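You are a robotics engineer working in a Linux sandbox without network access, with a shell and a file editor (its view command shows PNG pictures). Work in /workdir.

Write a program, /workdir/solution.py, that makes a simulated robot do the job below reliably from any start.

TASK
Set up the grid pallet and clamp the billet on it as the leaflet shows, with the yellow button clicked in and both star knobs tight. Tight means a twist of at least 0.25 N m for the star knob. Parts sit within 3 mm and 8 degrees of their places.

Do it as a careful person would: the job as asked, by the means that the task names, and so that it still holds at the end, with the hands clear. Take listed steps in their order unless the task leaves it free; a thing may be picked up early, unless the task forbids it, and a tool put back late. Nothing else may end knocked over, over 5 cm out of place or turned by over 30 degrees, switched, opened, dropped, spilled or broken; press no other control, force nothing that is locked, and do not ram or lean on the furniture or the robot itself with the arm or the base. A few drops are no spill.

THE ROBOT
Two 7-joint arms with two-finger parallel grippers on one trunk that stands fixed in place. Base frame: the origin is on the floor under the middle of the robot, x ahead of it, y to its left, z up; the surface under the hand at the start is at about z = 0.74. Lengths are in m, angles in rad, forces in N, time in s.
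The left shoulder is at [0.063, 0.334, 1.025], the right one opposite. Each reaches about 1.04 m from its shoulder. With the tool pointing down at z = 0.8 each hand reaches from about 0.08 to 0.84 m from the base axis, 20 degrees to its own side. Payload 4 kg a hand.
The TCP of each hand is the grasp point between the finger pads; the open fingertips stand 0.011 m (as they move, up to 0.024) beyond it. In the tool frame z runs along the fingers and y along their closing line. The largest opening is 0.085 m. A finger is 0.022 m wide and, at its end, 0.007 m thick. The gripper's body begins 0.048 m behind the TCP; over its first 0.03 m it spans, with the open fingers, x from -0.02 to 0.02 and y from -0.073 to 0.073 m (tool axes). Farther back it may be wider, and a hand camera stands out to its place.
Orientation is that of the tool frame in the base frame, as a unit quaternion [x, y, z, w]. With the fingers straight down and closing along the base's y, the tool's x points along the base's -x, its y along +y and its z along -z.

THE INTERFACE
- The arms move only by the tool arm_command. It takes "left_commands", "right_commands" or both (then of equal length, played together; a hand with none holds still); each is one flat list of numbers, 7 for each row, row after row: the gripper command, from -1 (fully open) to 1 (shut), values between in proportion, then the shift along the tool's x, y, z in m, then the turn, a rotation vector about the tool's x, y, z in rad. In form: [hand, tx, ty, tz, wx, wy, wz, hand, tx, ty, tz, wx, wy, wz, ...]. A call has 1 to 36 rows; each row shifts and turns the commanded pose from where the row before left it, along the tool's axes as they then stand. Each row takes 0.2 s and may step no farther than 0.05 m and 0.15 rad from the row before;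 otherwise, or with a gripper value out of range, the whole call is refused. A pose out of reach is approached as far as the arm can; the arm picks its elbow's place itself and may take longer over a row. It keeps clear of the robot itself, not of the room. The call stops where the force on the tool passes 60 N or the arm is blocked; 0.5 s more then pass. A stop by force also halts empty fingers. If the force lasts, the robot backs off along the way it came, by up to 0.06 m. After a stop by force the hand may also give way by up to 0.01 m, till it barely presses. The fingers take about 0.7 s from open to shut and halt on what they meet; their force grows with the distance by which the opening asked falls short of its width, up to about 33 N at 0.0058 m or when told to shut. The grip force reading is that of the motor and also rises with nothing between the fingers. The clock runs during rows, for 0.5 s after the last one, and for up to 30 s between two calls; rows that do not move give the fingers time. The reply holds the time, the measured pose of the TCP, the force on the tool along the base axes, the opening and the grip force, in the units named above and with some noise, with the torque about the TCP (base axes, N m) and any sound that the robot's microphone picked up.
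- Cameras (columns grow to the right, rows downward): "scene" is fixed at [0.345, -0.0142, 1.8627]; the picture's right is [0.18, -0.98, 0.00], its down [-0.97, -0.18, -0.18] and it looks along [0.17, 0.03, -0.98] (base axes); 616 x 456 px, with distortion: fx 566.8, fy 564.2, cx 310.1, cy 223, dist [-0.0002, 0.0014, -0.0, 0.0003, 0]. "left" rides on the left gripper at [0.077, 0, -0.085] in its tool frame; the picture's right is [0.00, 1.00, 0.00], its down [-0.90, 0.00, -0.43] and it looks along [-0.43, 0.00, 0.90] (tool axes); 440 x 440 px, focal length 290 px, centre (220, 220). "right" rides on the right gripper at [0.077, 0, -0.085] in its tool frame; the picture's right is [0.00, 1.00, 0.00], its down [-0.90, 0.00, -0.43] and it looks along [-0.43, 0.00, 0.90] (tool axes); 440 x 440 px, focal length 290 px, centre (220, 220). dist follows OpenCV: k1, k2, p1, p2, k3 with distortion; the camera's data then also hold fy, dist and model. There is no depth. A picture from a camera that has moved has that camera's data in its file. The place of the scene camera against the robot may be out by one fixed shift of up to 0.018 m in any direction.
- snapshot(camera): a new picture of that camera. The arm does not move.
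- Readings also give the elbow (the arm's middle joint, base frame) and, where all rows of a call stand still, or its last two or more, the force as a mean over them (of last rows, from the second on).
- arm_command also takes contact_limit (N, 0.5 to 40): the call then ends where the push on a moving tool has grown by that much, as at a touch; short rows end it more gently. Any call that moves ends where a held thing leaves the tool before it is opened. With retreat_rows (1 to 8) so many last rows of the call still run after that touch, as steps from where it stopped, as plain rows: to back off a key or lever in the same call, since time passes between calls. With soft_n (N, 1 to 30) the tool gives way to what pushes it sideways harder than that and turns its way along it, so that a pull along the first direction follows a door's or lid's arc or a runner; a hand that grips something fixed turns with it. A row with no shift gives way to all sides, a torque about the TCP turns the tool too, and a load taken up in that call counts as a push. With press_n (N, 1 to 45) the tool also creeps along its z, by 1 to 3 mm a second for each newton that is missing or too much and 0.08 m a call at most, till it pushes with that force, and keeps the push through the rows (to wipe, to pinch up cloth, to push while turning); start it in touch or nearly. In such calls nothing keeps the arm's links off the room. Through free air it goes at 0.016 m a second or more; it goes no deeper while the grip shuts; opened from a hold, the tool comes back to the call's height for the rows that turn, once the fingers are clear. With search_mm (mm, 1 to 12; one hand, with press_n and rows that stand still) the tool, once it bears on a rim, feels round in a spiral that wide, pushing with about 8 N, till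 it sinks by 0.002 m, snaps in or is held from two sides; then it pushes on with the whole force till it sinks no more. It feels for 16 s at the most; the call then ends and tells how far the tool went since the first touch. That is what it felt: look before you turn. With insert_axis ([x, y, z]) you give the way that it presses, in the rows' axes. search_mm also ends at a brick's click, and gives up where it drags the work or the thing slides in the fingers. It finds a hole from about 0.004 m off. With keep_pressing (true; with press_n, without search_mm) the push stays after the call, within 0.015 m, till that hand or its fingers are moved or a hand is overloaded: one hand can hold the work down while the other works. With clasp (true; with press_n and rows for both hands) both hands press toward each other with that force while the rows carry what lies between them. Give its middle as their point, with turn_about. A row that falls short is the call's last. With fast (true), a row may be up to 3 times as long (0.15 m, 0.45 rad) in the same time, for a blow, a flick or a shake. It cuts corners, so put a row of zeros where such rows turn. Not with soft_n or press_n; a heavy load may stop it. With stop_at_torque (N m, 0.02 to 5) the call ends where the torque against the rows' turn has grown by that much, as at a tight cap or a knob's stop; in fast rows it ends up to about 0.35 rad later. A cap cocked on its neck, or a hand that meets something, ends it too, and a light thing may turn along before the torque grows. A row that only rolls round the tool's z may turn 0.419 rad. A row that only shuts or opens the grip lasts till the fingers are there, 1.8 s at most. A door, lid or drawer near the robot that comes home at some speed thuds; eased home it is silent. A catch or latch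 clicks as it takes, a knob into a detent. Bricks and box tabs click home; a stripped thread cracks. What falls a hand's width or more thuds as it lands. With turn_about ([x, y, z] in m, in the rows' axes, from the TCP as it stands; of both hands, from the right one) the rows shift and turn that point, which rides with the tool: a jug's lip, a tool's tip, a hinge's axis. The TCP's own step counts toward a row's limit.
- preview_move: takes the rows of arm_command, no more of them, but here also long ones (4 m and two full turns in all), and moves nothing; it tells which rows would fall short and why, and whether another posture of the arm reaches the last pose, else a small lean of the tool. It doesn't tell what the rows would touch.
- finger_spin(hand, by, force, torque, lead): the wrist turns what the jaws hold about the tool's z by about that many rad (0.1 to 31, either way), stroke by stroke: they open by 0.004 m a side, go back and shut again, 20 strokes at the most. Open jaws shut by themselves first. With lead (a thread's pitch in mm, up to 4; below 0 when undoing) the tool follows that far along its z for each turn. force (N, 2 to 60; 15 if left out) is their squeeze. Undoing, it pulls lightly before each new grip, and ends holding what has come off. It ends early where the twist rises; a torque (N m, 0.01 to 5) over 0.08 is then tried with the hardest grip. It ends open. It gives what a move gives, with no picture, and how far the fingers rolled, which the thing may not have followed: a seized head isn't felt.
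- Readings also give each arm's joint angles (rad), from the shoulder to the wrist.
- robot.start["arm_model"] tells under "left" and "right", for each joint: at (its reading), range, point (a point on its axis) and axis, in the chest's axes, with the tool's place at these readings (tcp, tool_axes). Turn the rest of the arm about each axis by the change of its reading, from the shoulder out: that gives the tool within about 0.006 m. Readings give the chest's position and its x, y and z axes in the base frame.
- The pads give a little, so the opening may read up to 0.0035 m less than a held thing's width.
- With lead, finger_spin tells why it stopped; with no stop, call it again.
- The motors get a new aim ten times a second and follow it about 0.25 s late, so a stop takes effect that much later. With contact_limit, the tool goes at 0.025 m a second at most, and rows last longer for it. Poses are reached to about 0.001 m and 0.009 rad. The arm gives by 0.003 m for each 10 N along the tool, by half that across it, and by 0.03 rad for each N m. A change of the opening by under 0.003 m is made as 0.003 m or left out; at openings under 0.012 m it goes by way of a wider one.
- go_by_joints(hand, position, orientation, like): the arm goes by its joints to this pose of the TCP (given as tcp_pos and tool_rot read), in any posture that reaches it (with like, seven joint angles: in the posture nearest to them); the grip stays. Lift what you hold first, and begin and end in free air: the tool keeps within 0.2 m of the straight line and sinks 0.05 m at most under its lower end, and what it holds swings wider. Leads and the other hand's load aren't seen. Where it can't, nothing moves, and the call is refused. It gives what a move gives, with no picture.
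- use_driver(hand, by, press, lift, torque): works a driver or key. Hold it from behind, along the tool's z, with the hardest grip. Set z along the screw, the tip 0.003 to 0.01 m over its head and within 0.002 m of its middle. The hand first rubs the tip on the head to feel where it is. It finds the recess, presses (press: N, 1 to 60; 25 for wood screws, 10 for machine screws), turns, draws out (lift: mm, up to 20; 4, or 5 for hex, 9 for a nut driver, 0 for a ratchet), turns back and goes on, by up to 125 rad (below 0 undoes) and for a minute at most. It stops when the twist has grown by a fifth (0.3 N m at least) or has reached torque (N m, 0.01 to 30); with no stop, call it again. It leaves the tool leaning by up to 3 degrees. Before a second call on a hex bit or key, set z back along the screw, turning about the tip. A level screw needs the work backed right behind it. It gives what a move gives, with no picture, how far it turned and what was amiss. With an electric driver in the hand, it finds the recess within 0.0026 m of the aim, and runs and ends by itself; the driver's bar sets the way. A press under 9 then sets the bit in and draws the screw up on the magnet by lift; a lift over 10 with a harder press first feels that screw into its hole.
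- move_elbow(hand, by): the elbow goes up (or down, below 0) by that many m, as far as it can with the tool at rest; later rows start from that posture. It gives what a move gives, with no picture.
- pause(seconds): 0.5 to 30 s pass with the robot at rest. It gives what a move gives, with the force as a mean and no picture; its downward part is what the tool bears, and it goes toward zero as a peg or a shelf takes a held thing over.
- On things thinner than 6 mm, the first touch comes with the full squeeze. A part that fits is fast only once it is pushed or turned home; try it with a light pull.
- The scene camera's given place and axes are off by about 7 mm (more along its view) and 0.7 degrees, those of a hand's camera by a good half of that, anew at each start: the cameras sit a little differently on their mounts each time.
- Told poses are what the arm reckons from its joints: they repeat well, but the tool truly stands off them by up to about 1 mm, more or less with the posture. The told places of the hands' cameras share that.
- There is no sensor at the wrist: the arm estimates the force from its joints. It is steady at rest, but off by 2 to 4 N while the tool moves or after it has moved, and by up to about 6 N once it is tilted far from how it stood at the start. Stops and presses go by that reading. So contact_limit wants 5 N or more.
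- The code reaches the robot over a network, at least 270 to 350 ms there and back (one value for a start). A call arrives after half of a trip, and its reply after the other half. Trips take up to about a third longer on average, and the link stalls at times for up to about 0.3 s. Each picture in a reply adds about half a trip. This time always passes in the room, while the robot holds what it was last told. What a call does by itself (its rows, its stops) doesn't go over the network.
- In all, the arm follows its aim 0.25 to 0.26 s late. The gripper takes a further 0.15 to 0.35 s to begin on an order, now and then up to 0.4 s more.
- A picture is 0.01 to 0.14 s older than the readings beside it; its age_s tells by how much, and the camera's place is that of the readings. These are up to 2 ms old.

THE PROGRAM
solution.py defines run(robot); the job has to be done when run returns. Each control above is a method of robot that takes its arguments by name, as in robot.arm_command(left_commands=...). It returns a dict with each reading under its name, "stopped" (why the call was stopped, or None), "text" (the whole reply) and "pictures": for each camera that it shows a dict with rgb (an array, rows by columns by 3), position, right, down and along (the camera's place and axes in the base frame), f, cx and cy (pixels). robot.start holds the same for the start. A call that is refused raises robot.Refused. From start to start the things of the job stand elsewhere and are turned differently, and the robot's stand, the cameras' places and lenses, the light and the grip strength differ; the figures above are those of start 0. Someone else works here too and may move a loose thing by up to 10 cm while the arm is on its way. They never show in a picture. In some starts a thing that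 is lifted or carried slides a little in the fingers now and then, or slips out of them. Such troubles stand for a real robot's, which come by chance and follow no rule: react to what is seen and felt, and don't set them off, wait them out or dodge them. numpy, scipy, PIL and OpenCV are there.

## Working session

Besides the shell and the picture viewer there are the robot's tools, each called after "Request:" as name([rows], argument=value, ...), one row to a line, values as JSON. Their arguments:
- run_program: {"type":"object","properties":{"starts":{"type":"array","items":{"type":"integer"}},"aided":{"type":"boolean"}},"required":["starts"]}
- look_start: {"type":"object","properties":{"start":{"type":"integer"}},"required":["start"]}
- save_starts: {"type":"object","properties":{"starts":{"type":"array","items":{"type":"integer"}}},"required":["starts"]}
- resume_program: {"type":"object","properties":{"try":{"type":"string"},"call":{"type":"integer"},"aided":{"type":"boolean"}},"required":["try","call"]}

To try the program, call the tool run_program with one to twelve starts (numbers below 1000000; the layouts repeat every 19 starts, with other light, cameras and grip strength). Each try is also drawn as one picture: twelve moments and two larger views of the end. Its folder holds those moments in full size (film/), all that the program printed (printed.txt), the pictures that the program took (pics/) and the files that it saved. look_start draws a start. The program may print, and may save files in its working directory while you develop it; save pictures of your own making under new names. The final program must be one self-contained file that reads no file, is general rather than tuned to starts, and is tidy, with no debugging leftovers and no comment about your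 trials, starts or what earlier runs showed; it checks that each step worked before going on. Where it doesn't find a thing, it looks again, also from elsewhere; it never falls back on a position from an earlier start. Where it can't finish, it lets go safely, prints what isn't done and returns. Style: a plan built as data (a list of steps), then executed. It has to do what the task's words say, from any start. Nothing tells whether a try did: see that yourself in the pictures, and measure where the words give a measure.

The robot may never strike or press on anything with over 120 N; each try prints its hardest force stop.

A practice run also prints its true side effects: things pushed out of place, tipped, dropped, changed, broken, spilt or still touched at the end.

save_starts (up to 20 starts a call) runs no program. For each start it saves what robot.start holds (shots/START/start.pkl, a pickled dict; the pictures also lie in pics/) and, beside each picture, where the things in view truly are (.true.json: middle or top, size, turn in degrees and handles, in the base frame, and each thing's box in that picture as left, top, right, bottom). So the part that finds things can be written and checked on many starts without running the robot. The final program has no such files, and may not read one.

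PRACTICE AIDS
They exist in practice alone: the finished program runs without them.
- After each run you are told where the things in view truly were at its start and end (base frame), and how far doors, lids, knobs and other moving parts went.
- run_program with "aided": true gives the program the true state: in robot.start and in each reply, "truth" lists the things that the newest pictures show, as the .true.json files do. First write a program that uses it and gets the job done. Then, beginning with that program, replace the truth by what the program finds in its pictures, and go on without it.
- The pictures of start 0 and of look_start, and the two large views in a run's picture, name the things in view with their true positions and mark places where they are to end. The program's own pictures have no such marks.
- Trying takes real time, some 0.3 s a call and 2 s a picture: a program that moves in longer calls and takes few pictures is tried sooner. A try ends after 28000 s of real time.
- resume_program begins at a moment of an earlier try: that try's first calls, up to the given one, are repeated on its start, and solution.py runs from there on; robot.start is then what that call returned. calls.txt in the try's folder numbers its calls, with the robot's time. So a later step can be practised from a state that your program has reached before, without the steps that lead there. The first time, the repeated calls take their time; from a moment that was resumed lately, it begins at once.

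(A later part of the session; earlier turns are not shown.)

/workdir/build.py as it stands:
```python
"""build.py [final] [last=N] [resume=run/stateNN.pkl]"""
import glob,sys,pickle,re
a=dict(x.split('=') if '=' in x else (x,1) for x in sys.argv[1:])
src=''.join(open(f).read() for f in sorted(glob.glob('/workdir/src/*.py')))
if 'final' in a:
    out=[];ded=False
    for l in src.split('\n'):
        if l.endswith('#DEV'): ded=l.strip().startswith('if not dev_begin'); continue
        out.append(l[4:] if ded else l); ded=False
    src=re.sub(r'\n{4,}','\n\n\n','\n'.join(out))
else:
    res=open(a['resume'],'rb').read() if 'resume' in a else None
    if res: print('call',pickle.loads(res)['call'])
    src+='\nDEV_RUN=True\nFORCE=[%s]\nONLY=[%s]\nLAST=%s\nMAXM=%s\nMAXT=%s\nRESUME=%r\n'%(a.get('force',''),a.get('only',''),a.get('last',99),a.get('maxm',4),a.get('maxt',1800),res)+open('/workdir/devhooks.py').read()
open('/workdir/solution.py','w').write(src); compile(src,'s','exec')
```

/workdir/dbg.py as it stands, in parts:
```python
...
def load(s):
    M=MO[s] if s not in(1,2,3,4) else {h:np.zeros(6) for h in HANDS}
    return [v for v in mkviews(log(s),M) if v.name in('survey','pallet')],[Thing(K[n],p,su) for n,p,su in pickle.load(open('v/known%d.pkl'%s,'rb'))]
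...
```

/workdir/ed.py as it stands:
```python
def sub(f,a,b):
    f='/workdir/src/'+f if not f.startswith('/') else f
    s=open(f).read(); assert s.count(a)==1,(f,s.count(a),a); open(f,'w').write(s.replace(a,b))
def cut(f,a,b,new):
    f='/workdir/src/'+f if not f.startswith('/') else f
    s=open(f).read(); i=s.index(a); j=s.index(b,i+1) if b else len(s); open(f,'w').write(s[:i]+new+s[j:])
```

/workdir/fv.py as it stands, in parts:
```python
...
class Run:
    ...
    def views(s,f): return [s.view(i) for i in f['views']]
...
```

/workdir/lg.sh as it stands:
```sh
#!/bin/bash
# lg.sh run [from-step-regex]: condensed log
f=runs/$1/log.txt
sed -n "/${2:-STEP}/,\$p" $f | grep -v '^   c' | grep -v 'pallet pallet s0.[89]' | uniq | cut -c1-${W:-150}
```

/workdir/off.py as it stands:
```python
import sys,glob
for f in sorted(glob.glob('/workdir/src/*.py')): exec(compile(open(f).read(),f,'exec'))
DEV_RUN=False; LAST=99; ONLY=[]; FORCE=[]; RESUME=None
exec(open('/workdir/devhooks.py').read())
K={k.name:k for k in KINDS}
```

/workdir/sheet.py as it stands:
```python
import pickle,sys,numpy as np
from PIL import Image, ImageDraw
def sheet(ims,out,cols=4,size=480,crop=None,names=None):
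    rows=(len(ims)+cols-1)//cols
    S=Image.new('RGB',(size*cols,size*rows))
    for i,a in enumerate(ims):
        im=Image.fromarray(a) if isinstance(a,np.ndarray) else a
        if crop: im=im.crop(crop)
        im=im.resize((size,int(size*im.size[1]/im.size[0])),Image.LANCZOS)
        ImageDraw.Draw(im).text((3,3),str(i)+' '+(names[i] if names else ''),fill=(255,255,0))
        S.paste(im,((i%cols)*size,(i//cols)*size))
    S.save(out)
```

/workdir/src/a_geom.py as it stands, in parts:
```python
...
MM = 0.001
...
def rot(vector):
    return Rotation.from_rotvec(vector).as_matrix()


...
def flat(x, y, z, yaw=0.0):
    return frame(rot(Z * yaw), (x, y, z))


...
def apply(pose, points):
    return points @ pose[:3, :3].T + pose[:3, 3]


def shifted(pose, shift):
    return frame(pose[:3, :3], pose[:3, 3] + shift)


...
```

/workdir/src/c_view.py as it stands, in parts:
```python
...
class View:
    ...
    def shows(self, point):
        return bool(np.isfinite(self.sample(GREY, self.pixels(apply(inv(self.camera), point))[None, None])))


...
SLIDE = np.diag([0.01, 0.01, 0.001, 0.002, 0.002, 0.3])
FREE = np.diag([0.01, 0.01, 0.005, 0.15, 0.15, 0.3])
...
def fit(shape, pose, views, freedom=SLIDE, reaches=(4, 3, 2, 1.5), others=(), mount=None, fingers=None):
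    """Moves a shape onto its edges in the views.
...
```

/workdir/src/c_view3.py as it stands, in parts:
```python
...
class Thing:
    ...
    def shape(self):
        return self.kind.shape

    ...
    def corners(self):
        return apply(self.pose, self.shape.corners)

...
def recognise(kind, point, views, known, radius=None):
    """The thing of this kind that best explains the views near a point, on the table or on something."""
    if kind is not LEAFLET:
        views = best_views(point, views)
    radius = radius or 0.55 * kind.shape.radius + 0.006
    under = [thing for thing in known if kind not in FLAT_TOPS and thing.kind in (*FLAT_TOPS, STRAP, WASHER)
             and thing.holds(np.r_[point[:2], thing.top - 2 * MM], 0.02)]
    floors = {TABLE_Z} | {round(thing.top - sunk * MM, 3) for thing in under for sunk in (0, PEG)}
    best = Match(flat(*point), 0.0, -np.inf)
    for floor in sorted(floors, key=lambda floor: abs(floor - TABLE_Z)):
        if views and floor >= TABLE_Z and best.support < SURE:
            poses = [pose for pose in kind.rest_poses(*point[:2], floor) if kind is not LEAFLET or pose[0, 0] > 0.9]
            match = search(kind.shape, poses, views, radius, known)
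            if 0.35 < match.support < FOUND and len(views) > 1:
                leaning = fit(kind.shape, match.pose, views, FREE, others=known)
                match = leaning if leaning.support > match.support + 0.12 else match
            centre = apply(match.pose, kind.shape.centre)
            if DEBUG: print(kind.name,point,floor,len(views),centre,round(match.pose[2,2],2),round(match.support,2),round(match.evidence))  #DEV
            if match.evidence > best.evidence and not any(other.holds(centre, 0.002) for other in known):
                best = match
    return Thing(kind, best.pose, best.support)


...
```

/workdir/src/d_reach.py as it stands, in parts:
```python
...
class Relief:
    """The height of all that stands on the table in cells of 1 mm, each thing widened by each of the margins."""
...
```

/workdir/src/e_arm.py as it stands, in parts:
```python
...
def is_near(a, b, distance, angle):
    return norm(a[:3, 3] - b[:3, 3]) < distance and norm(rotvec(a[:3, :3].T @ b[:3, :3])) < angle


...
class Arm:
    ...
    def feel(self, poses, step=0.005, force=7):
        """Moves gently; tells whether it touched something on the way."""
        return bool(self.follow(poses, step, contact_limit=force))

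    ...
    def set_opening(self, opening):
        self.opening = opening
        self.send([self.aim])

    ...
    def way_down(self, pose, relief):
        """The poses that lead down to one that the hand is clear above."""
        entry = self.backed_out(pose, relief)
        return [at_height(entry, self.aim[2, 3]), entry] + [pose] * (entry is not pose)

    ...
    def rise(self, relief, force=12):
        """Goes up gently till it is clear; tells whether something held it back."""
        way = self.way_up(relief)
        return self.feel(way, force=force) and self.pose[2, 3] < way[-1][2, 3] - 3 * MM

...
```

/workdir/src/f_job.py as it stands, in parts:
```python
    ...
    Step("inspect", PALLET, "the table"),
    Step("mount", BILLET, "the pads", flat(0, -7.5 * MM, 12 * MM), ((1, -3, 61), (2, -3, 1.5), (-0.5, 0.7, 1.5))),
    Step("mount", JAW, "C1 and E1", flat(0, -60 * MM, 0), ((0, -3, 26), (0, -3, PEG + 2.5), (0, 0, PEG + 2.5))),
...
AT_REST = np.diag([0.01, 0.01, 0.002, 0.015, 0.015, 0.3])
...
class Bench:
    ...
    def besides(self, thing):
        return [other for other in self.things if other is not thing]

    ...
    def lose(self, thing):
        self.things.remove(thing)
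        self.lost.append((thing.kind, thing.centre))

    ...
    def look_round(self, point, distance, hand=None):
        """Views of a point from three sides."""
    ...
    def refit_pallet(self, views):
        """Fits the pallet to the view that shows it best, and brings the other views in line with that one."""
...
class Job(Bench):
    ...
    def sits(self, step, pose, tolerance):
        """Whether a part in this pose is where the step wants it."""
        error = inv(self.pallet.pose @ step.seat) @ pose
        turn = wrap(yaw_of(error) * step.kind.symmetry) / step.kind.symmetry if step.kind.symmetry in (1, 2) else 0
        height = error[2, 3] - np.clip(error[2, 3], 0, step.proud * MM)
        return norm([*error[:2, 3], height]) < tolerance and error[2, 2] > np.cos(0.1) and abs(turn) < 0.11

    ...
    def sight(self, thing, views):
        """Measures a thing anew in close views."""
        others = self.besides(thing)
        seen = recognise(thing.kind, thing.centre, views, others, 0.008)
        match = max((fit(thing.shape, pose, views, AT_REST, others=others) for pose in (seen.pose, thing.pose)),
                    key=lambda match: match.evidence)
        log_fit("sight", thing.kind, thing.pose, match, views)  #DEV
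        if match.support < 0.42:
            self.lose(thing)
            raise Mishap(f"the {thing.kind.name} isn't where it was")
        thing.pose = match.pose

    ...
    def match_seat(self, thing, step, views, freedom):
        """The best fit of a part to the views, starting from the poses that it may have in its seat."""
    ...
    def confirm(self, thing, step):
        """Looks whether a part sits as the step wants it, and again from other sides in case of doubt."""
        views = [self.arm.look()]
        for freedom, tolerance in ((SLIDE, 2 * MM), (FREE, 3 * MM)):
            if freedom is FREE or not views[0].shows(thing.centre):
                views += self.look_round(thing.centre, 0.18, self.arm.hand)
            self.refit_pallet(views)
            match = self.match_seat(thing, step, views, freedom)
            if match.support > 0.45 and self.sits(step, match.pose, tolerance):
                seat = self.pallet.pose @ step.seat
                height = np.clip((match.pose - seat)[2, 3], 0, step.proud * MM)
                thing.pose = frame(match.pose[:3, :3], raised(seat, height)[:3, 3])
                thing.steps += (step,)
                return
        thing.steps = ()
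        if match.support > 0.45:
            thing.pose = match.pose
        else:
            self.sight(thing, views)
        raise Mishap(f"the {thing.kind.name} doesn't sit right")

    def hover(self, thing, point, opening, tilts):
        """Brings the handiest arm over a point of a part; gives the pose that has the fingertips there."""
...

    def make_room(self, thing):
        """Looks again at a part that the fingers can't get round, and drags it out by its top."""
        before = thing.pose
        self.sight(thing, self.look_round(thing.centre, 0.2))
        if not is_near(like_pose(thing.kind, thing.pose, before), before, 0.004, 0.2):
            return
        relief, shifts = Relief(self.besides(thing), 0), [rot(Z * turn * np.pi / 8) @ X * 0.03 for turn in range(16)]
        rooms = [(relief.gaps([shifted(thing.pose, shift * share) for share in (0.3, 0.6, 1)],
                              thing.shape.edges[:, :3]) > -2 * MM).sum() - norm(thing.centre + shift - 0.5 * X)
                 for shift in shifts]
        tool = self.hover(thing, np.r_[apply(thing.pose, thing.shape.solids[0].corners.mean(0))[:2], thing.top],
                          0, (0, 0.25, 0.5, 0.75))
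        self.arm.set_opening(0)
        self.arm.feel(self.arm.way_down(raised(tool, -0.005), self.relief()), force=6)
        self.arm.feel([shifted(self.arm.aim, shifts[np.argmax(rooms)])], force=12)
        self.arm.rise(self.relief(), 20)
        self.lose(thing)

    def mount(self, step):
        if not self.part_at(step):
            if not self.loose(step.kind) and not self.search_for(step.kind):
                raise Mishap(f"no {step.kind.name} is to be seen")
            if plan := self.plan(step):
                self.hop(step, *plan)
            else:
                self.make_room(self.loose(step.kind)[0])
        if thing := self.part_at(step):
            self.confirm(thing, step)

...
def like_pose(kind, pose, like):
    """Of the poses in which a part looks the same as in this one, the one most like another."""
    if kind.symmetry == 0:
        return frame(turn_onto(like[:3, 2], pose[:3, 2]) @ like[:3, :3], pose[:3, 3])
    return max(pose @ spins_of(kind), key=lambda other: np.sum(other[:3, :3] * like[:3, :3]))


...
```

```bash
cd /workdir && export OMP_NUM_THREADS=1 OPENBLAS_NUM_THREADS=1 && python3 - <<'E'
from ed import *
sub('c_view3.py','''            centre = apply(match.pose, kind.shape.centre)
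''','''            centre = apply(match.pose, kind.shape.solids[0].corners.mean(0))
''')
sub('f_job.py','''        seen = recognise(thing.kind, thing.centre, views, others, 0.008)
        match = max((fit(thing.shape, pose, views, AT_REST, others=others) for pose in (seen.pose, thing.pose)),
                    key=lambda match: match.evidence)
''','''        matches = [fit(thing.shape, thing.pose, views, AT_REST, others=others)]
        for radius in (0.008, 0.02):
            seen = recognise(thing.kind, thing.centre, views, others, radius)
            matches.append(fit(thing.shape, seen.pose, views, AT_REST, others=others))
            match = max(matches, key=lambda match: match.evidence)
            if match.support > 0.55:
                break
''')
cut('f_job.py','    def make_room(self','    def mount(','''    def make_room(self, thing):
        """Looks again at a part that the fingers can't get round, and pushes it to where there is more room."""
        before = thing.pose
        self.sight(thing, self.look_round(thing.centre, 0.2))
        if not is_near(like_pose(thing.kind, thing.pose, before), before, 0.004, 0.2):
            return
        relief, body = Relief(self.besides(thing), 0), apply(thing.pose, thing.shape.solids[0].edges[:, :3])
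        middle = body.mean(0)

        def room(way):
            gaps = relief.gaps([flat(*way * length) for length in (0.01, 0.02, 0.03)], body)
            return (gaps > -2 * MM).sum() - norm(middle + 0.03 * way - 0.5 * X)

        for way in sorted((rot(Z * turn * np.pi / 8) @ X for turn in range(16)), key=room, reverse=True):
            in_line = body[abs((body - middle) @ np.cross(way, Z)) < 0.014]
            behind = middle + way * (((in_line - middle) @ way).min() - 0.017)
            with suppress(Mishap):
                tool = self.hover(thing, behind, 0, (0, 0.25, 0.5, 0.75))
                self.arm.set_opening(0)
                if not self.arm.feel(self.arm.way_down(tool, self.relief())):
                    self.arm.feel([shifted(tool, 0.04 * way)], force=6)
                self.arm.rise(self.relief(), 20)
                break
        self.lose(thing)

''')
E
grep -n "def hover" -A 22 src/f_job.py | head -30; python3 build.py force=9,13,15 maxm=5 maxt=4800
```

```text
447:    def hover(self, thing, point, opening, tilts):
448-        """Brings the handiest arm over a point of a part; gives the pose that has the fingertips there."""
449-        turns = [tool_rotation(yaw, tilt) for yaw, tilt in product(np.arange(24) * np.pi / 12, tilts)]
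450-        tools = np.array([frame(turn, point - turn @ [-0.009 * (turn[2, 0] > 0.1), 0, fingertip(opening)])
451-                          for turn in turns])
452-        costs = np.array([strain(posture(hand, tools)) + 0.2 * norm(tools - arm.aim, axis=(1, 2))
453-                          for hand, arm in self.arms.items()])
454-        costs += 3 * tools[:, 2, 0] + Relief(self.besides(thing)).crowding(tools, opening) + self.shyness(tools)
455-        if not np.isfinite(costs).any():
456-            raise Mishap(f"the fingers can't get at the {thing.kind.name}")
457-        hand_index, index = np.unravel_index(costs.argmin(), costs.shape)
458-        arm, relief, on_thing = self.take_arm(HANDS[hand_index]), self.relief(), inv(thing.pose) @ tools[index]
459-        arm.opening = opening_for(opening + 0.008)
460-        arm.travel(arm.clear_above(tools[index], relief), relief)
461-        if thing.steps:
462-            self.refit_pallet([arm.look()])
463-        tool = thing.pose @ on_thing
464-        arm.home_in(arm.way_down(tool, relief)[0])
465-        return tool
466-
467-    def make_room(self, thing):
468-        """Looks again at a part that the fingers can't get round, and pushes it to where there is more room."""
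469-        before = thing.pose
```

Request:
run_program(starts=[4,15,9,10])

```text
start 4: the program ran to its end; ended at 1542 s after 584 calls; force stops 0; side effects: none; picture: runs/022_start4/film.png
truly, at the start (base frame, m): grid pallet middle [0.663, -0.22, 0.788], turned 114.0 degrees; rest pad middle [0.61, 0.001, 0.751], turned 138.0 degrees; rest pad middle [0.584, 0.269, 0.751], turned -102.0 degrees; rest pad middle [0.503, -0.136, 0.751], turned 145.0 degrees; rest pad middle [0.577, 0.132, 0.751], turned 154.0 degrees; stop pin middle [0.548, -0.573, 0.76], turned -68.0 degrees; stop pin middle [0.691, -0.573, 0.76], turned 108.0 degrees; stop pin middle [0.432, -0.38, 0.76], turned 67.0 degrees; heel post middle [0.736, 0.217, 0.764], turned 33.0 degrees; heel post middle [0.41, -0.063, 0.764], turned 61.0 degrees; aluminium billet middle [0.479, -0.296, 0.752], turned 83.0 degrees; side jaw middle [0.595, -0.466, 0.756], turned 92.0 degrees; strap clamp middle [0.47, -0.017, 0.747], turned 175.0 degrees; thick washer middle [0.46, 0.047, 0.744], turned -103.0 degrees; strap clamp middle [0.403, -0.205, 0.747], turned 73.0 degrees; thick washer middle [0.725, -0.045, 0.744], turned -42.0 degrees
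truly, at the end (base frame, m): grid pallet middle [0.663, -0.22, 0.788], turned 114.0 degrees; rest pad middle [0.674, -0.248, 0.765], turned 171.0 degrees; rest pad middle [0.676, -0.18, 0.765], turned -168.0 degrees; rest pad middle [0.649, -0.192, 0.765], turned 69.0 degrees; rest pad middle [0.701, -0.235, 0.765], turned 159.0 degrees; stop pin middle [0.646, -0.26, 0.775], turned -13.0 degrees; stop pin middle [0.713, -0.263, 0.775], turned -152.0 degrees; stop pin middle [0.621, -0.205, 0.775], turned 141.0 degrees; heel post middle [0.625, -0.138, 0.777], turned -9.0 degrees; aluminium billet middle [0.668, -0.218, 0.789], turned 114.0 degrees; strap clamp middle [0.687, -0.279, 0.808], turned -66.0 degrees; strap clamp middle [0.635, -0.162, 0.808], turned 114.0 degrees; thick washer middle [0.637, -0.165, 0.819], turned -38.0 degrees; star knob middle [0.637, -0.165, 0.835], turned 29.0 degrees; star knob middle [0.686, -0.275, 0.835], turned 5.0 degrees; data button middle [0.57, -0.163, 0.767], turned -156.0 degrees
mount the side jaw on C1 and E1: the side jaw lies otherwise than it seemed

start 15: the program ran to its end; ended at 821 s after 403 calls; force stops 0; side effects: none; picture: runs/022_start15/film.png
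truly, at the start (base frame, m): grid pallet middle [0.648, -0.155, 0.788], turned -84.0 degrees; rest pad middle [0.506, 0.027, 0.751], turned -120.0 degrees; rest pad middle [0.684, 0.079, 0.763], turned 22.0 degrees; rest pad middle [0.671, 0.285, 0.751], turned -98.0 degrees; rest pad middle [0.548, 0.009, 0.751], turned -106.0 degrees; stop pin middle [0.401, -0.172, 0.76], turned 60.0 degrees; stop pin middle [0.459, -0.207, 0.76], turned -4.0 degrees; stop pin middle [0.774, -0.274, 0.76], turned -131.0 degrees; heel post middle [0.438, 0.272, 0.764], turned 157.0 degrees; heel post middle [0.67, 0.234, 0.764], turned 62.0 degrees; aluminium billet middle [0.47, -0.083, 0.752], turned 93.0 degrees; side jaw middle [0.736, -0.545, 0.755], turned -139.0 degrees; strap clamp middle [0.447, 0.082, 0.747], turned 62.0 degrees; thick washer middle [0.771, 0.089, 0.744], turned -77.0 degrees; strap clamp middle [0.479, 0.201, 0.747], turned 32.0 degrees; thick washer middle [0.823, 0.13, 0.744], turned -128.0 degrees
truly, at the end (base frame, m): grid pallet middle [0.648, -0.155, 0.788], turned -84.0 degrees; rest pad middle [0.647, -0.125, 0.765], turned 125.0 degrees; rest pad middle [0.623, -0.188, 0.766], turned -2.0 degrees; rest pad middle [0.616, -0.129, 0.766], turned -122.0 degrees; rest pad middle [0.653, -0.184, 0.765], turned -132.0 degrees; stop pin middle [0.677, -0.121, 0.775], turned -5.0 degrees; stop pin middle [0.614, -0.098, 0.775], turned 75.0 degrees; heel post middle [0.64, -0.065, 0.778], turned 60.0 degrees; heel post middle [0.66, -0.244, 0.778], turned 108.0 degrees; aluminium billet middle [0.644, -0.156, 0.789], turned -83.0 degrees; side jaw middle [0.736, -0.545, 0.755], turned -139.0 degrees; strap clamp middle [0.447, 0.082, 0.747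], turned 62.0 degrees; thick washer middle [0.771, 0.089, 0.744], turned -77.0 degrees; strap clamp middle [0.479, 0.201, 0.747], turned 32.0 degrees; thick washer middle [0.823, 0.13, 0.744], turned -128.0 degrees; star knob middle [0.565, -0.409, 0.751], turned -75.0 degrees
mount the billet on the pads: the billet isn't where it was
mount the billet on the pads: the billet doesn't sit right
mount the billet on the pads: the billet doesn't sit right
mount the billet on the pads: the billet doesn't sit right
mount the billet on the pads: the billet doesn't sit right
not done: mount the billet on the pads
not done: mount the side jaw on C1 and E1
not done: inspect the billet on the pads
not done: mount the strap clamp on B3
not done: mount the strap clamp on F3
not done: mount the washer on B3
not done: mount the washer on F3
not done: mount the star knob on B3
not done: mount the star knob on F3
not done: tighten the star knob on B3
not done: tighten the star knob on F3

start 9: the program ran to its end; ended at 1600 s after 569 calls; force stops 0; side effects: none; picture: runs/022_start9/film.png
truly, at the start (base frame, m): grid pallet middle [0.624, -0.157, 0.788], turned -94.0 degrees; rest pad middle [0.394, -0.057, 0.751], turned 174.0 degrees; rest pad middle [0.387, 0.113, 0.751], turned 158.0 degrees; rest pad middle [0.621, 0.214, 0.751], turned 41.0 degrees; rest pad middle [0.75, -0.222, 0.751], turned 111.0 degrees; stop pin middle [0.404, -0.301, 0.76], turned -112.0 degrees; stop pin middle [0.535, -0.482, 0.76], turned -23.0 degrees; stop pin middle [0.533, -0.526, 0.76], turned -95.0 degrees; heel post middle [0.439, 0.074, 0.764], turned -126.0 degrees; heel post middle [0.393, -0.02, 0.764], turned -13.0 degrees; aluminium billet middle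 [0.477, -0.182, 0.752], turned -85.0 degrees; side jaw middle [0.605, -0.301, 0.755], turned 2.0 degrees; strap clamp middle [0.423, 0.189, 0.747], turned -92.0 degrees; thick washer middle [0.533, -0.001, 0.744], turned 66.0 degrees; strap clamp middle [0.487, 0.072, 0.747], turned 90.0 degrees; thick washer middle [0.665, 0.23, 0.744], turned 17.0 degrees
truly, at the end (base frame, m): grid pallet middle [0.624, -0.157, 0.788], turned -94.0 degrees; stop pin middle [0.654, -0.189, 0.775], turned 171.0 degrees; stop pin middle [0.658, -0.129, 0.775], turned -90.0 degrees; aluminium billet middle [0.619, -0.157, 0.789], turned 86.0 degrees; side jaw middle [0.571, -0.154, 0.773], turned -94.0 degrees; strap clamp middle [0.629, -0.094, 0.808], turned 86.0 degrees; strap clamp middle [0.622, -0.222, 0.808], turned -93.0 degrees; thick washer middle [0.621, -0.217, 0.819], turned 25.0 degrees; star knob middle [0.629, -0.098, 0.835], turned -89.0 degrees; data button middle [0.679, -0.251, 0.767], turned 59.0 degrees; jaw holder middle [0.48, -0.48, 0.751], turned -90.0 degrees; pin holder middle [0.67, -0.45, 0.751], turned -90.0 degrees

start 10: the program ran to its end; ended at 1523 s after 555 calls; force stops 0; side effects: none; picture: runs/022_start10/film.png
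truly, at the start (base frame, m): grid pallet middle [0.507, -0.07, 0.788], turned -94.0 degrees; rest pad middle [0.31, 0.157, 0.751], turned 117.0 degrees; rest pad middle [0.362, 0.108, 0.751], turned 88.0 degrees; rest pad middle [0.388, 0.321, 0.751], turned -99.0 degrees; rest pad middle [0.414, 0.245, 0.751], turned 161.0 degrees; stop pin middle [0.658, -0.287, 0.76], turned -45.0 degrees; stop pin middle [0.435, -0.327, 0.76], turned -105.0 degrees; stop pin middle [0.619, -0.442, 0.76], turned -170.0 degrees; heel post middle [0.571, 0.348, 0.764], turned -36.0 degrees; heel post middle [0.654, 0.258, 0.764], turned -101.0 degrees; aluminium billet middle [0.336, -0.014, 0.752], turned 141.0 degrees; side jaw middle [0.388, -0.251, 0.755], turned -177.0 degrees; strap clamp middle [0.607, 0.079, 0.747], turned -177.0 degrees; thick washer middle [0.463, 0.085, 0.744], turned 12.0 degrees; strap clamp middle [0.424, 0.188, 0.747], turned 154.0 degrees; thick washer middle [0.457, 0.366, 0.744], turned -83.0 degrees
truly, at the end (base frame, m): grid pallet middle [0.507, -0.07, 0.788], turned -94.0 degrees; stop pin middle [0.541, -0.043, 0.775], turned 1.0 degrees; stop pin middle [0.536, -0.103, 0.775], turned -104.0 degrees; stop pin middle [0.483, -0.008, 0.775], turned -114.0 degrees; heel post middle [0.515, 0.019, 0.777], turned -48.0 degrees; heel post middle [0.502, -0.16, 0.777], turned -151.0 degrees; aluminium billet middle [0.501, -0.07, 0.789], turned 86.0 degrees; side jaw middle [0.455, -0.067, 0.773], turned -94.0 degrees; strap clamp middle [0.503, -0.133, 0.808], turned -94.0 degrees; thick washer middle [0.513, -0.011, 0.819], turned 78.0 degrees; strap clamp middle [0.512, -0.006, 0.808], turned 86.0 degrees; thick washer middle [0.504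, -0.131, 0.819], turned -38.0 degrees; star knob middle [0.504, -0.13, 0.835], turned 121.0 degrees; star knob middle [0.512, -0.011, 0.835], turned -120.0 degrees; data button middle [0.561, -0.164, 0.767], turned 133.0 degrees; jaw holder middle [0.388, -0.329, 0.751], turned -101.0 degrees
```

```bash
cd /workdir; W=150 ./lg.sh 022_start15 'STEP 12' | head -60; for s in 4 9 10; do echo == $s; grep -A4 FORCED runs/022_start$s/log.txt | head -0;  W=150 ./lg.sh 022_start$s | grep -A3 FORCED; grep "END\|spin" runs/022_start$s/log.txt | sed 's/.*spin/spin/; s/err.*strokes//' | cut -c1-100; done
```

```text
STEP 12 mount the billet on the pads call 268 real 634
HOP c268 billet the pads right last cost 3.1 from [ 0.471 -0.084  0.751] [93. -0. -0.] to [ 0.643 -0.155  0.777] [-84.   0.   0.] w58
 fit#85 sight billet s0.39 d [-0.2  0.3 -0.9] r [-0.1 -0.1 -0.1]
MISHAP the billet isn't where it was
search billet [ 0.471 -0.084  0.751] lacking 0 [78, 79, 80]
   billet [ 0.514 -0.047  0.751] tilt 0 yaw 92 s0.94
HOP c281 billet the pads right last cost 5.6 from [ 0.514 -0.047  0.751] [92. -0.  0.] to [ 0.643 -0.155  0.777] [-84.   0.   0.] w58
 fit#86 sight billet s0.94 d [-0.4  0.1  0. ] r [-0.4 -0.  -0.1]
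 fit#87 held billet s0.86 d [-0.7  0.1  0.4] r [-0.1  0.7  0.1]
 fit#89 held billet s0.86 d [-0.1  0.   0.1] r [-0.1 -0.  -0. ]
seated at [ 0.655  0.689 -0.387]
 fit#92 placed e75 billet s0.70 d [ 2.1 -0.1  0.1] r [0.  0.  0.5]
 fit#94 placed e200 billet s0.66 d [ 2.6  0.2 -1.6] r [-0.1 -3.4  0. ]
MISHAP the billet doesn't sit right
HOP c310 billet the pads right last cost 3.6 from [ 0.646 -0.155  0.787] [-84.   1.   3.] to [ 0.643 -0.156  0.776] [-84.   0.  -0.] w58
 fit#95 sight billet s0.66 d [0.1 0.3 0.4] r [-0.4 -0.2 -0.1]
 fit#96 held billet s0.84 d [-0.3 -0.1  0. ] r [-0.2 -0.4  0.1]
 fit#98 held billet s0.84 d [-0.4  0.   0.3] r [-0.2 -0.6  0. ]
seated at [ 1.036  0.095 -0.361]
 fit#101 placed e88 billet s0.73 d [ 2.   0.5 -0.6] r [-0.  -0.  -0.1]
 fit#103 placed e209 billet s0.67 d [ 2.3  0.  -1.7] r [ 0.4 -2.4  0.1]
MISHAP the billet doesn't sit right
HOP c337 billet the pads right last cost 3.5 from [ 0.646 -0.156  0.787] [-84.   0.   2.] to [ 0.643 -0.156  0.777] [-84.   0.  -0.] w58
 fit#104 sight billet s0.71 d [ 0.1 -0.1  0.8] r [ 0.1  0.3 -0.1]
 fit#105 held billet s0.74 d [-0.9 -0.1 -0. ] r [-0.1 -0.  -0.1]
 fit#107 held billet s0.82 d [ 0.2  0.1 -0.2] r [-0.1  0.4  0.1]
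seated at [ 1.32   0.06  -0.051]
 fit#110 placed e75 billet s0.69 d [ 2.4  0.4 -0.5] r [-0. -0.  0.]
 fit#112 placed e215 billet s0.68 d [ 2.6 -0.2 -1.6] r [ 0.3 -2.1 -0.2]
MISHAP the billet doesn't sit right
HOP c365 billet the pads right last cost 3.4 from [ 0.646 -0.156  0.787] [-84.   0.   2.] to [ 0.643 -0.156  0.777] [-84.   0.  -0.] w58
 fit#113 sight billet s0.67 d [0.  0.2 0.2] r [ 0.3 -0.1  0. ]
 fit#114 held billet s0.83 d [-0.8 -0.2 -0.4] r [-0.2  0.2 -0.2]
 fit#116 held billet s0.85 d [ 0.1  0.1 -0.3] r [-0.2  0.3  0.1]
seated at [ 0.885  0.36  -0.114]
 fit#119 placed e87 billet s0.73 d [ 1.9  0.6 -0.6] r [-0.  -0.   0.1]
 fit#121 placed e195 billet s0.66 d [ 2.3  0.1 -1.6] r [ 0.2 -3.   0.1]
MISHAP the billet doesn't sit right
 fit#123 placed e31 stop pin s0.71 d [2.6 0.7 0.2] r [-0.   0.  -0.9]
 fit#124 placed e36 stop pin s0.80 d [ 0.3  0.4 -0.3] r [-0.   0.  -1.3]
 fit#125 placed e32 stop pin s0.74 d [1.8 0.3 0.2] r [ 0.   0.  -1.5]
 fit#126 placed e-4 rest pad s0.00 d [0. 0. 0.] r [0. 0. 0.]
 fit#127 placed e-4 rest pad s0.00 d [0. 0. 0.] r [-0. -0. -0.]
 fit#128 placed e-4 rest pad s0.19 d [ 0.3  0.1 -0. ] r [-0.  0.  0.]
 fit#129 placed e-4 rest pad s0.20 d [ 0.4  0.4 -0. ] r [-0. -0.  0.]
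 fit#130 placed e57 heel post s0.86 d [ 0.4  0.1 -0. ] r [-0.  -0.  -2.7]
 fit#131 placed e62 heel post s0.87 d [ 0.1  0.1 -0.1] r [ 0.  -0.   0.2]
 fit#132 placed e33 button s0.79 d [-0.3  0.2 -0.6] r [ 0.  -0.  -4.5]
END real 929
== 4
FORCED
 fit#63 sight button s0.65 d [-0.2  0.1  1.8] r [-0.  -0.   0.5]
search button [ 0.417 -0.469  0.751] lacking 0 [63, 64, 65]
   button [ 0.419 -0.468  0.75 ] tilt 90 yaw -66 s0.67
--
FORCED
 fit#94 sight side jaw s0.66 d [-0.5  0.3  0.8] r [-0.2 -0.4  0.1]
search side jaw [ 0.594 -0.466  0.756] lacking 0 [87, 88, 89]
   side jaw [ 0.596 -0.429  0.756] tilt 90 yaw 89 s0.63
--
FORCED
 fit#120 sight strap clamp s0.80 d [-1.1  0.3 -0. ] r [ 0.1 -0.3  0.3]
search strap clamp [ 0.403 -0.206  0.747] lacking 0 [109, 110, 111]
   strap clamp [ 0.435 -0.207  0.746] tilt 0 yaw -95 s0.76
spin': 14.486} : 6
spin': 12.566} : 5
spin': 10.996} : 6 | stopped: the twist at the wrist rose to the torque asked for
spin': 0.017} : 2 | stopped: the twist at the wrist rose to the torque asked for
spin': 14.312} : 6
spin': 12.566} : 5
spin': 11.572} : 6 | stopped: the twist at the wrist rose to the torque asked for
spin': 0.017} : 2 | stopped: the twist at the wrist rose to the torque asked for
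END real 2439
== 9
FORCED
 fit#63 sight button s0.70 d [ 0.1  0.5 -0.7] r [0.1 0.3 1.1]
search button [ 0.548 -0.562  0.749] lacking 0 [63, 64, 65]
   button [ 0.554 -0.527  0.749] tilt 90 yaw 161 s0.71
--
FORCED
 fit#97 sight side jaw s0.77 d [-0.2  0.  -0.1] r [-0.6 -0.1  0. ]
search side jaw [ 0.606 -0.3    0.753] lacking 0 [90, 91, 92]
   side jaw [ 0.571 -0.299  0.754] tilt 78 yaw 2 s0.76
--
FORCED
 fit#120 sight strap clamp s0.74 d [-0.7  0.4  0.5] r [-0.1 -0.2 -0.1]
search strap clamp [0.422 0.189 0.747] lacking 0 [107, 108, 109]
   strap clamp [0.432 0.164 0.747] tilt 0 yaw 82 s0.75
spin': 15.882} : 6
spin': 12.566} : 5
spin': 10.088} : 6 | stopped: the twist at the wrist rose to the torque asked for
spin': 0.017} : 2 | stopped: the twist at the wrist rose to the torque asked for
spin': 16.232} : 6
spin': 12.566} : 5
spin': 9.652} : 6 | stopped: the twist at the wrist rose to the torque asked for
spin': 0.017} : 2 | stopped: the twist at the wrist rose to the torque asked for
END real 2491
== 10
FORCED
 fit#63 sight button s0.61 d [ 0.5  0.6 -0.5] r [-0.1 -0.   1.3]
search button [ 0.67  -0.082  0.75 ] lacking 0 [63, 64, 65]
   button [ 0.639 -0.072  0.749] tilt 90 yaw 108 s0.63
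--
FORCED
 fit#92 sight side jaw s0.72 d [0.8 1.2 0.5] r [-1.1 -0.1 -0.1]
search side jaw [ 0.388 -0.249  0.754] lacking 0 [84, 85, 86]
   side jaw [ 0.39  -0.245  0.753] tilt 34 yaw 180 s0.75
--
FORCED
 fit#113 sight strap clamp s0.77 d [0.9 0.2 1.4] r [ 0.4 -0.1 -0.1]
search strap clamp [0.425 0.187 0.748] lacking 0 [98, 99, 100]
   strap clamp [0.422 0.175 0.749] tilt 0 yaw -30 s0.75
spin': 17.977} : 6
spin': 12.566} : 5
spin': 7.871} : 5 | stopped: the twist at the wrist rose to the torque asked for
spin': 0.017} : 2 | stopped: the twist at the wrist rose to the torque asked for
spin': 15.708} : 6
spin': 12.566} : 5
spin': 10.245} : 6 | stopped: the twist at the wrist rose to the torque asked for
spin': 0.017} : 2 | stopped: the twist at the wrist rose to the torque asked for
END real 2296
```

```bash
cd /workdir && export OMP_NUM_THREADS=1 OPENBLAS_NUM_THREADS=1 && sed -n '/HOP c281/,/HOP c310/p' runs/022_start15/log.txt | grep -v "travel\|elbow" | cut -c1-170 | tail -22; grep calibrated runs/022_start15/log.txt; grep -h "placed.*billet\|billet s0.[0-9]* d" runs/02*/log.txt | grep placed | cut -c1-90; python3 - <<'E'
import json
print({s:[t['size'] for t in (lambda d:d if isinstance(d,list) else d['things'])(json.load(open(f'shots/{s}/pics/000_scene.true.json'))) if 'billet' in t['name']] for s in range(19)})
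E
SZ=500 python3 fv.py 022_start15 94 123 | head
```

```text
 fit#88 pallet pallet s0.94 d [ 0.9 -0.2 -0.4] r [0.1 0.1 0. ]
   c294 t615 r n3 {'contact_limit': 7} err [ 0.4  0.5 -0. ] [3 2 4] F [-1. -0. -2.] w58.1 q [ 0.6  1.  -0.8  1.2  0.7  1.3  1.3] 
 fit#89 held billet s0.86 d [-0.1  0.   0.1] r [-0.1 -0.  -0. ]
 fit#90 pallet pallet s0.94 d [ 0.3  0.2 -0.2] r [ 0.  0. -0.]
   c296 t616 r n1 {'contact_limit': 8} err [-0.1 -0.5 -0.3] [6 4 4] F [-1.  0. -2.] w58.1 q [ 0.6  1.  -0.8  1.2  0.7  1.3  1.3] 
   c297 t620 r n12 {'contact_limit': 8} err [0.1 0.6 0.3] [4 2 4] F [ 1.  1. -3.] w58.1 q [ 0.6  1.  -0.8  1.2  0.8  1.2  1.2] 
   c298 t621 r n1 {'contact_limit': 8} err [ 0.1 -0.4  0.8] [4 2 1] F [-2.  0. -3.] w58.1 q [ 0.6  1.  -0.8  1.2  0.8  1.2  1.3] 
   c299 t622 r n2 {'contact_limit': 6} err [0.  0.1 1.1] [1 2 4] F [-2.  0.  0.] w58.1 q [ 0.6  1.  -0.8  1.2  0.8  1.2  1.3] 
seated at [ 0.655  0.689 -0.387]
seated at [ 0.655  0.689 -0.387]
seated at [ 0.655  0.689 -0.387]
   c300 t624 r n1  err [ 0.5 -0.1 -0.2] [1 2 4] F [-1.  0.  1.] w67.6 q [ 0.6  1.  -0.8  1.2  0.8  1.2  1.3] 
   c301 t625 r n3  err [-0.2  0.1  0.2] [3 1 4] F [0. 1. 1.] w67.6 q [ 0.6  1.  -0.8  1.2  0.7  1.2  1.3] 
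 fit#91 pallet pallet s0.92 d [-0.3 -0.2  0.2] r [-0.1 -0.   0. ]
 fit#92 placed e75 billet s0.70 d [ 2.1 -0.1  0.1] r [0.  0.  0.5]
   c304 t635 r n28  err [ 0.2 -0.3 -0.5] [1 2 1] F [-0.  0. -0.] w85.1 q [-0.   0.9  0.5  1.1 -0.2  1.2 -1.3] 
   c307 t640 r n13  err [ 0.8 -0.3  1. ] [ 2 -3  5] F [-1.  0.  1.] w85.1 q [ 0.3  0.5 -0.1  1.7  0.1  0.5 -0.1] 
   c309 t644 r n13  err [ 0.1  0.4 -0.1] [-1  1  5] F [ 0.  0. -0.] w85.1 q [ 0.7  0.9 -0.6  1.1  0.3  1.3  1.3] 
 fit#93 pallet pallet s0.92 d [0. 0. 0.] r [-0.  0. -0.]
 fit#94 placed e200 billet s0.66 d [ 2.6  0.2 -1.6] r [-0.1 -3.4  0. ]
MISHAP the billet doesn't sit right
HOP c310 billet the pads right last cost 3.6 from [ 0.646 -0.155  0.787] [-84.   1.   3.] to [ 0.643 -0.156  0.776] [-84.   0.  -0.] w58
calibrated left [ 1.714  4.933 -1.007 -5.265 -2.408 -2.714] [ 649.969 -156.014  766.164]
calibrated right [-1.684 -0.875  0.671  1.797  3.197  7.818] [ 650.322 -154.864  764.567]
 fit#91 placed e52 billet s0.61 d [-0.1  0.4 -0.4] r [-0.   0.  -0.2]
 fit#164 placed e98 billet s0.65 d [0.3 1.  0.5] r [-0.   0.  -0.4]
 fit#93 placed e109 billet s0.77 d [-0.7 -0.7 -0.6] r [ 0.   0.  -0.4]
 fit#105 placed e175 billet s0.73 d [-1.1 -1.1 -1.6] r [-0.  -0.  -0.3]
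 fit#106 placed e91 billet s0.74 d [-0.3  0.3 -1.3] r [0.  0.  0.2]
 fit#164 placed e119 billet s0.69 d [-0.  -1.3 -1.4] r [ 0.  -0.   0.2]
 fit#91 placed e94 billet s0.76 d [ 1.1  0.8 -1. ] r [-0.  -0.  -0.5]
 fit#101 placed e180 billet s0.76 d [ 0.7  0.1 -1.9] r [-0.  -0.  -0.4]
 fit#163 placed e45 billet s0.54 d [0.4 0.2 0.4] r [ 0.   0.  -0.1]
 fit#92 placed e75 billet s0.70 d [ 2.1 -0.1  0.1] r [0.  0.  0.5]
 fit#94 placed e200 billet s0.66 d [ 2.6  0.2 -1.6] r [-0.1 -3.4  0. ]
 fit#101 placed e88 billet s0.73 d [ 2.   0.5 -0.6] r [-0.  -0.  -0.1]
 fit#103 placed e209 billet s0.67 d [ 2.3  0.  -1.7] r [ 0.4 -2.4  0.1]
 fit#110 placed e75 billet s0.69 d [ 2.4  0.4 -0.5] r [-0. -0.  0.]
 fit#112 placed e215 billet s0.68 d [ 2.6 -0.2 -1.6] r [ 0.3 -2.1 -0.2]
 fit#119 placed e87 billet s0.73 d [ 1.9  0.6 -0.6] r [-0.  -0.   0.1]
 fit#121 placed e195 billet s0.66 d [ 2.3  0.1 -1.6] r [ 0.2 -3.   0.1]
 fit#93 placed e99 billet s0.74 d [-1.  -0.5 -0.7] r [0.  0.  0.1]
 fit#108 placed e183 billet s0.74 d [-1.1 -1.  -1.3] r [-0.  -0.   0.2]
 fit#170 placed e149 billet s0.74 d [-0.7 -1.6 -1.5] r [-0. -0. -0.]
 fit#94 placed e85 billet s0.73 d [ 1.9  0.5 -0.7] r [-0.   0.   0.2]
 fit#96 placed e177 billet s0.64 d [ 1.8  0.1 -1.2] r [ 0.4 -0.8  0.5]
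 fit#108 placed e252 billet s0.86 d [ 1.8 -0.1 -2.1] r [-0.   0.   0.2]
 fit#172 placed e36 billet s0.52 d [0.2 0.7 2.2] r [-0.   0.   0.6]
{0: [[0.103, 0.058, 0.024]], 1: [[0.103, 0.058, 0.024]], 2: [[0.103, 0.058, 0.024]], 3: [[0.103, 0.058, 0.024]], 4: [[0.103, 0.058, 0.024]], 5: [[0.103, 0.058, 0.024]], 6: [[0.103, 0.058, 0.024]], 7: [[0.103, 0.058, 0.024]], 8: [[0.103, 0.058, 0.024]], 9: [[0.103, 0.058, 0.024]], 10: [[0.103, 0.058, 0.024]], 11: [[0.103, 0.058, 0.024]], 12: [[0.103, 0.058, 0.024]], 13: [[0.103, 0.058, 0.024]], 14: [[0.103, 0.058, 0.024]], 15: [[0.103, 0.058, 0.024]], 16: [[0.103, 0.058, 0.024]], 17: [[0.103, 0.058, 0.024]], 18: [[0.103, 0.058, 0.024]]}
```

View /workdir/v/a.png

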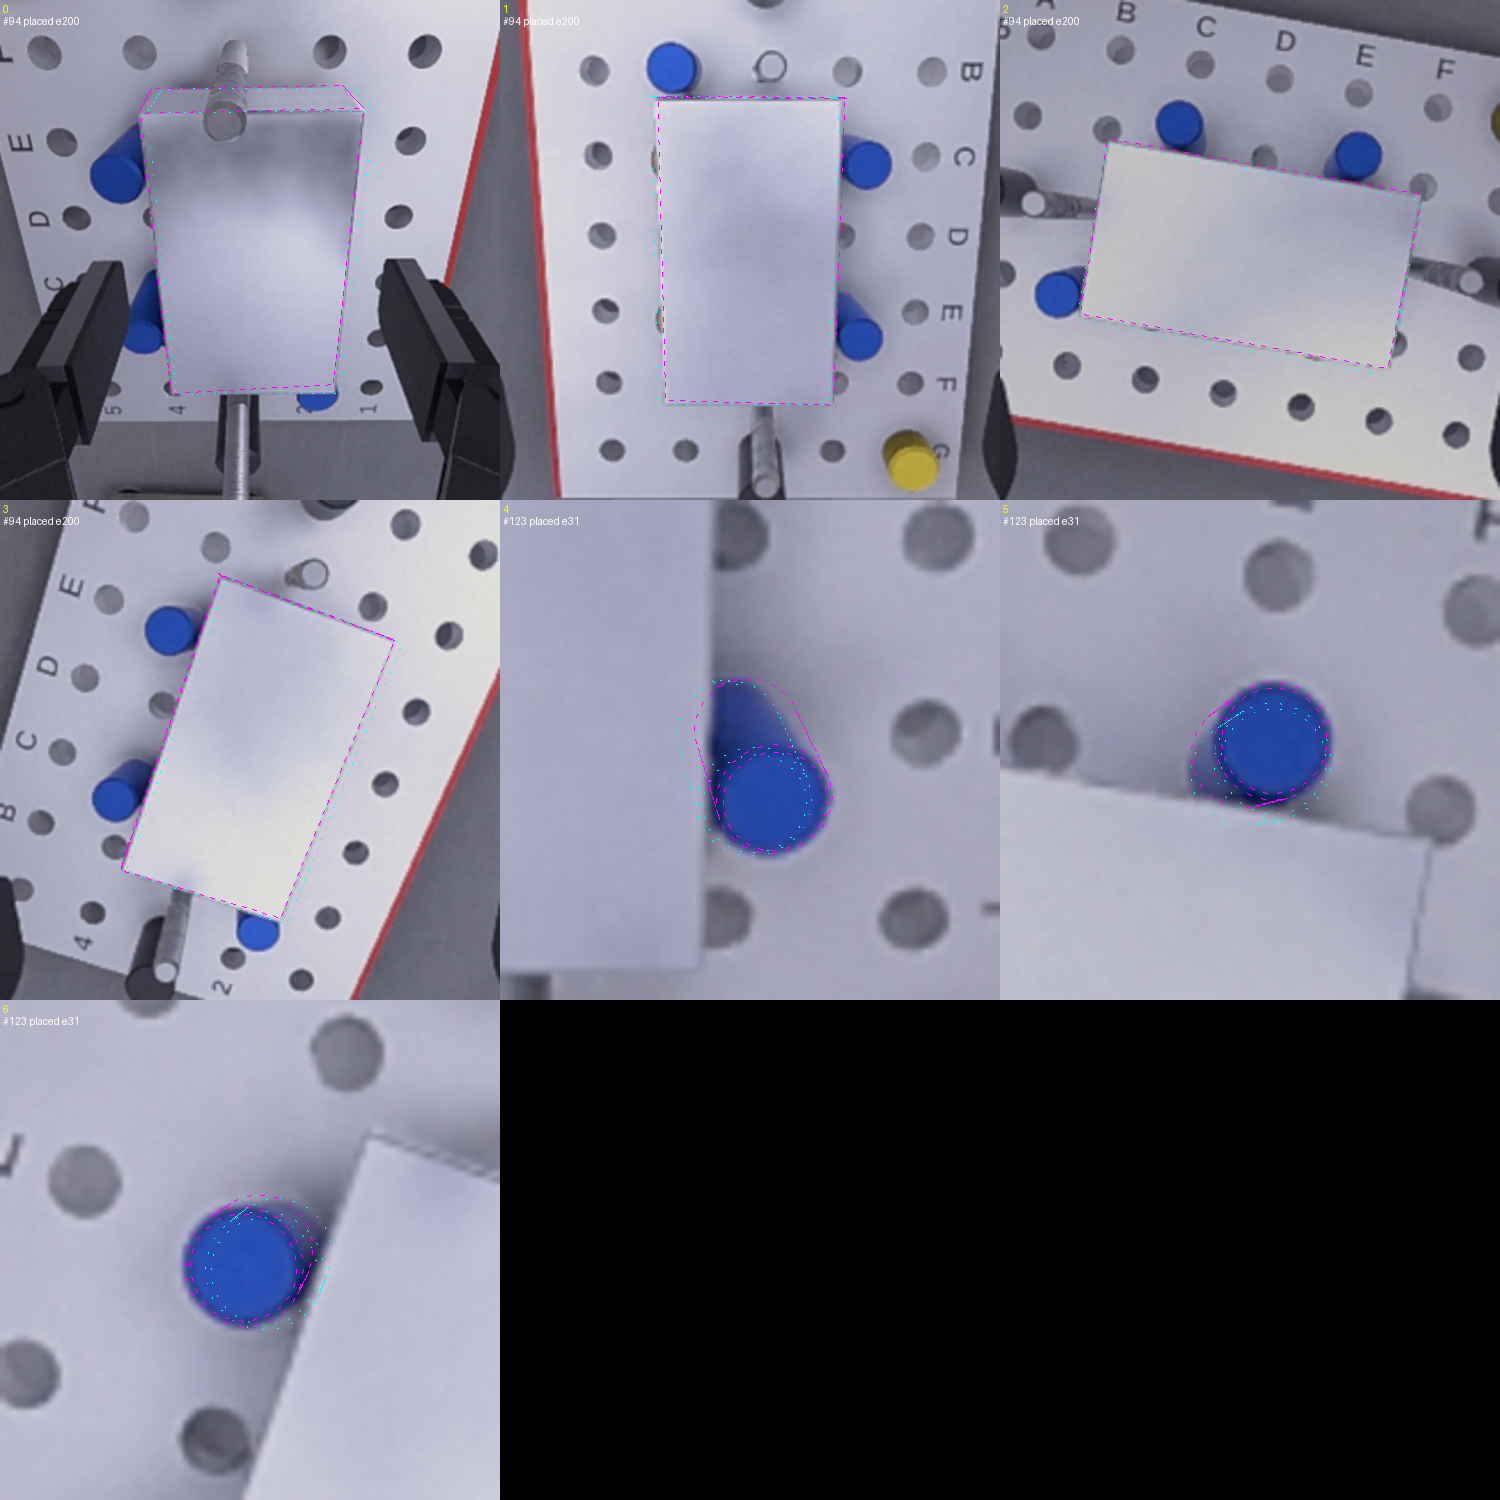

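```bash
cd /workdir && export OMP_NUM_THREADS=1 OPENBLAS_NUM_THREADS=1 && python3 - <<'E'
from ed import *
sub('f_job.py','flat(0, -7.5 * MM, 12 * MM), ((1, -3, 61), (2, -3, 1.5), (-0.5, 0.7, 1.5)))','flat(-0.3 * MM, -7 * MM, 12 * MM),\n         ((1.3, -3.5, 61), (2.3, -3.5, 1.5), (0, -0.5, 1.5)))')
sub('f_job.py','np.clip(error[2, 3], 0, step.proud * MM)','np.clip(error[2, 3], -1.5 * MM, step.proud * MM)')
cut('f_job.py','''        for freedom, tolerance in ((SLIDE''','''            if match.support > 0.45 and self.sits''','''        for doubt, tolerance in ((False, 2 * MM), (True, 3 * MM)):
            if doubt or not views[0].shows(thing.centre):
                views += self.look_round(thing.centre, 0.18, self.arm.hand)
            self.refit_pallet(views)
            match = self.match_seat(thing, step, views, SLIDE)
            if doubt:
                leaning = self.match_seat(thing, step, views, FREE)
                match = leaning if leaning.support > match.support + 0.06 else match
''')
E
python3 build.py maxm=5 maxt=4800
```

```text
(no output)
```

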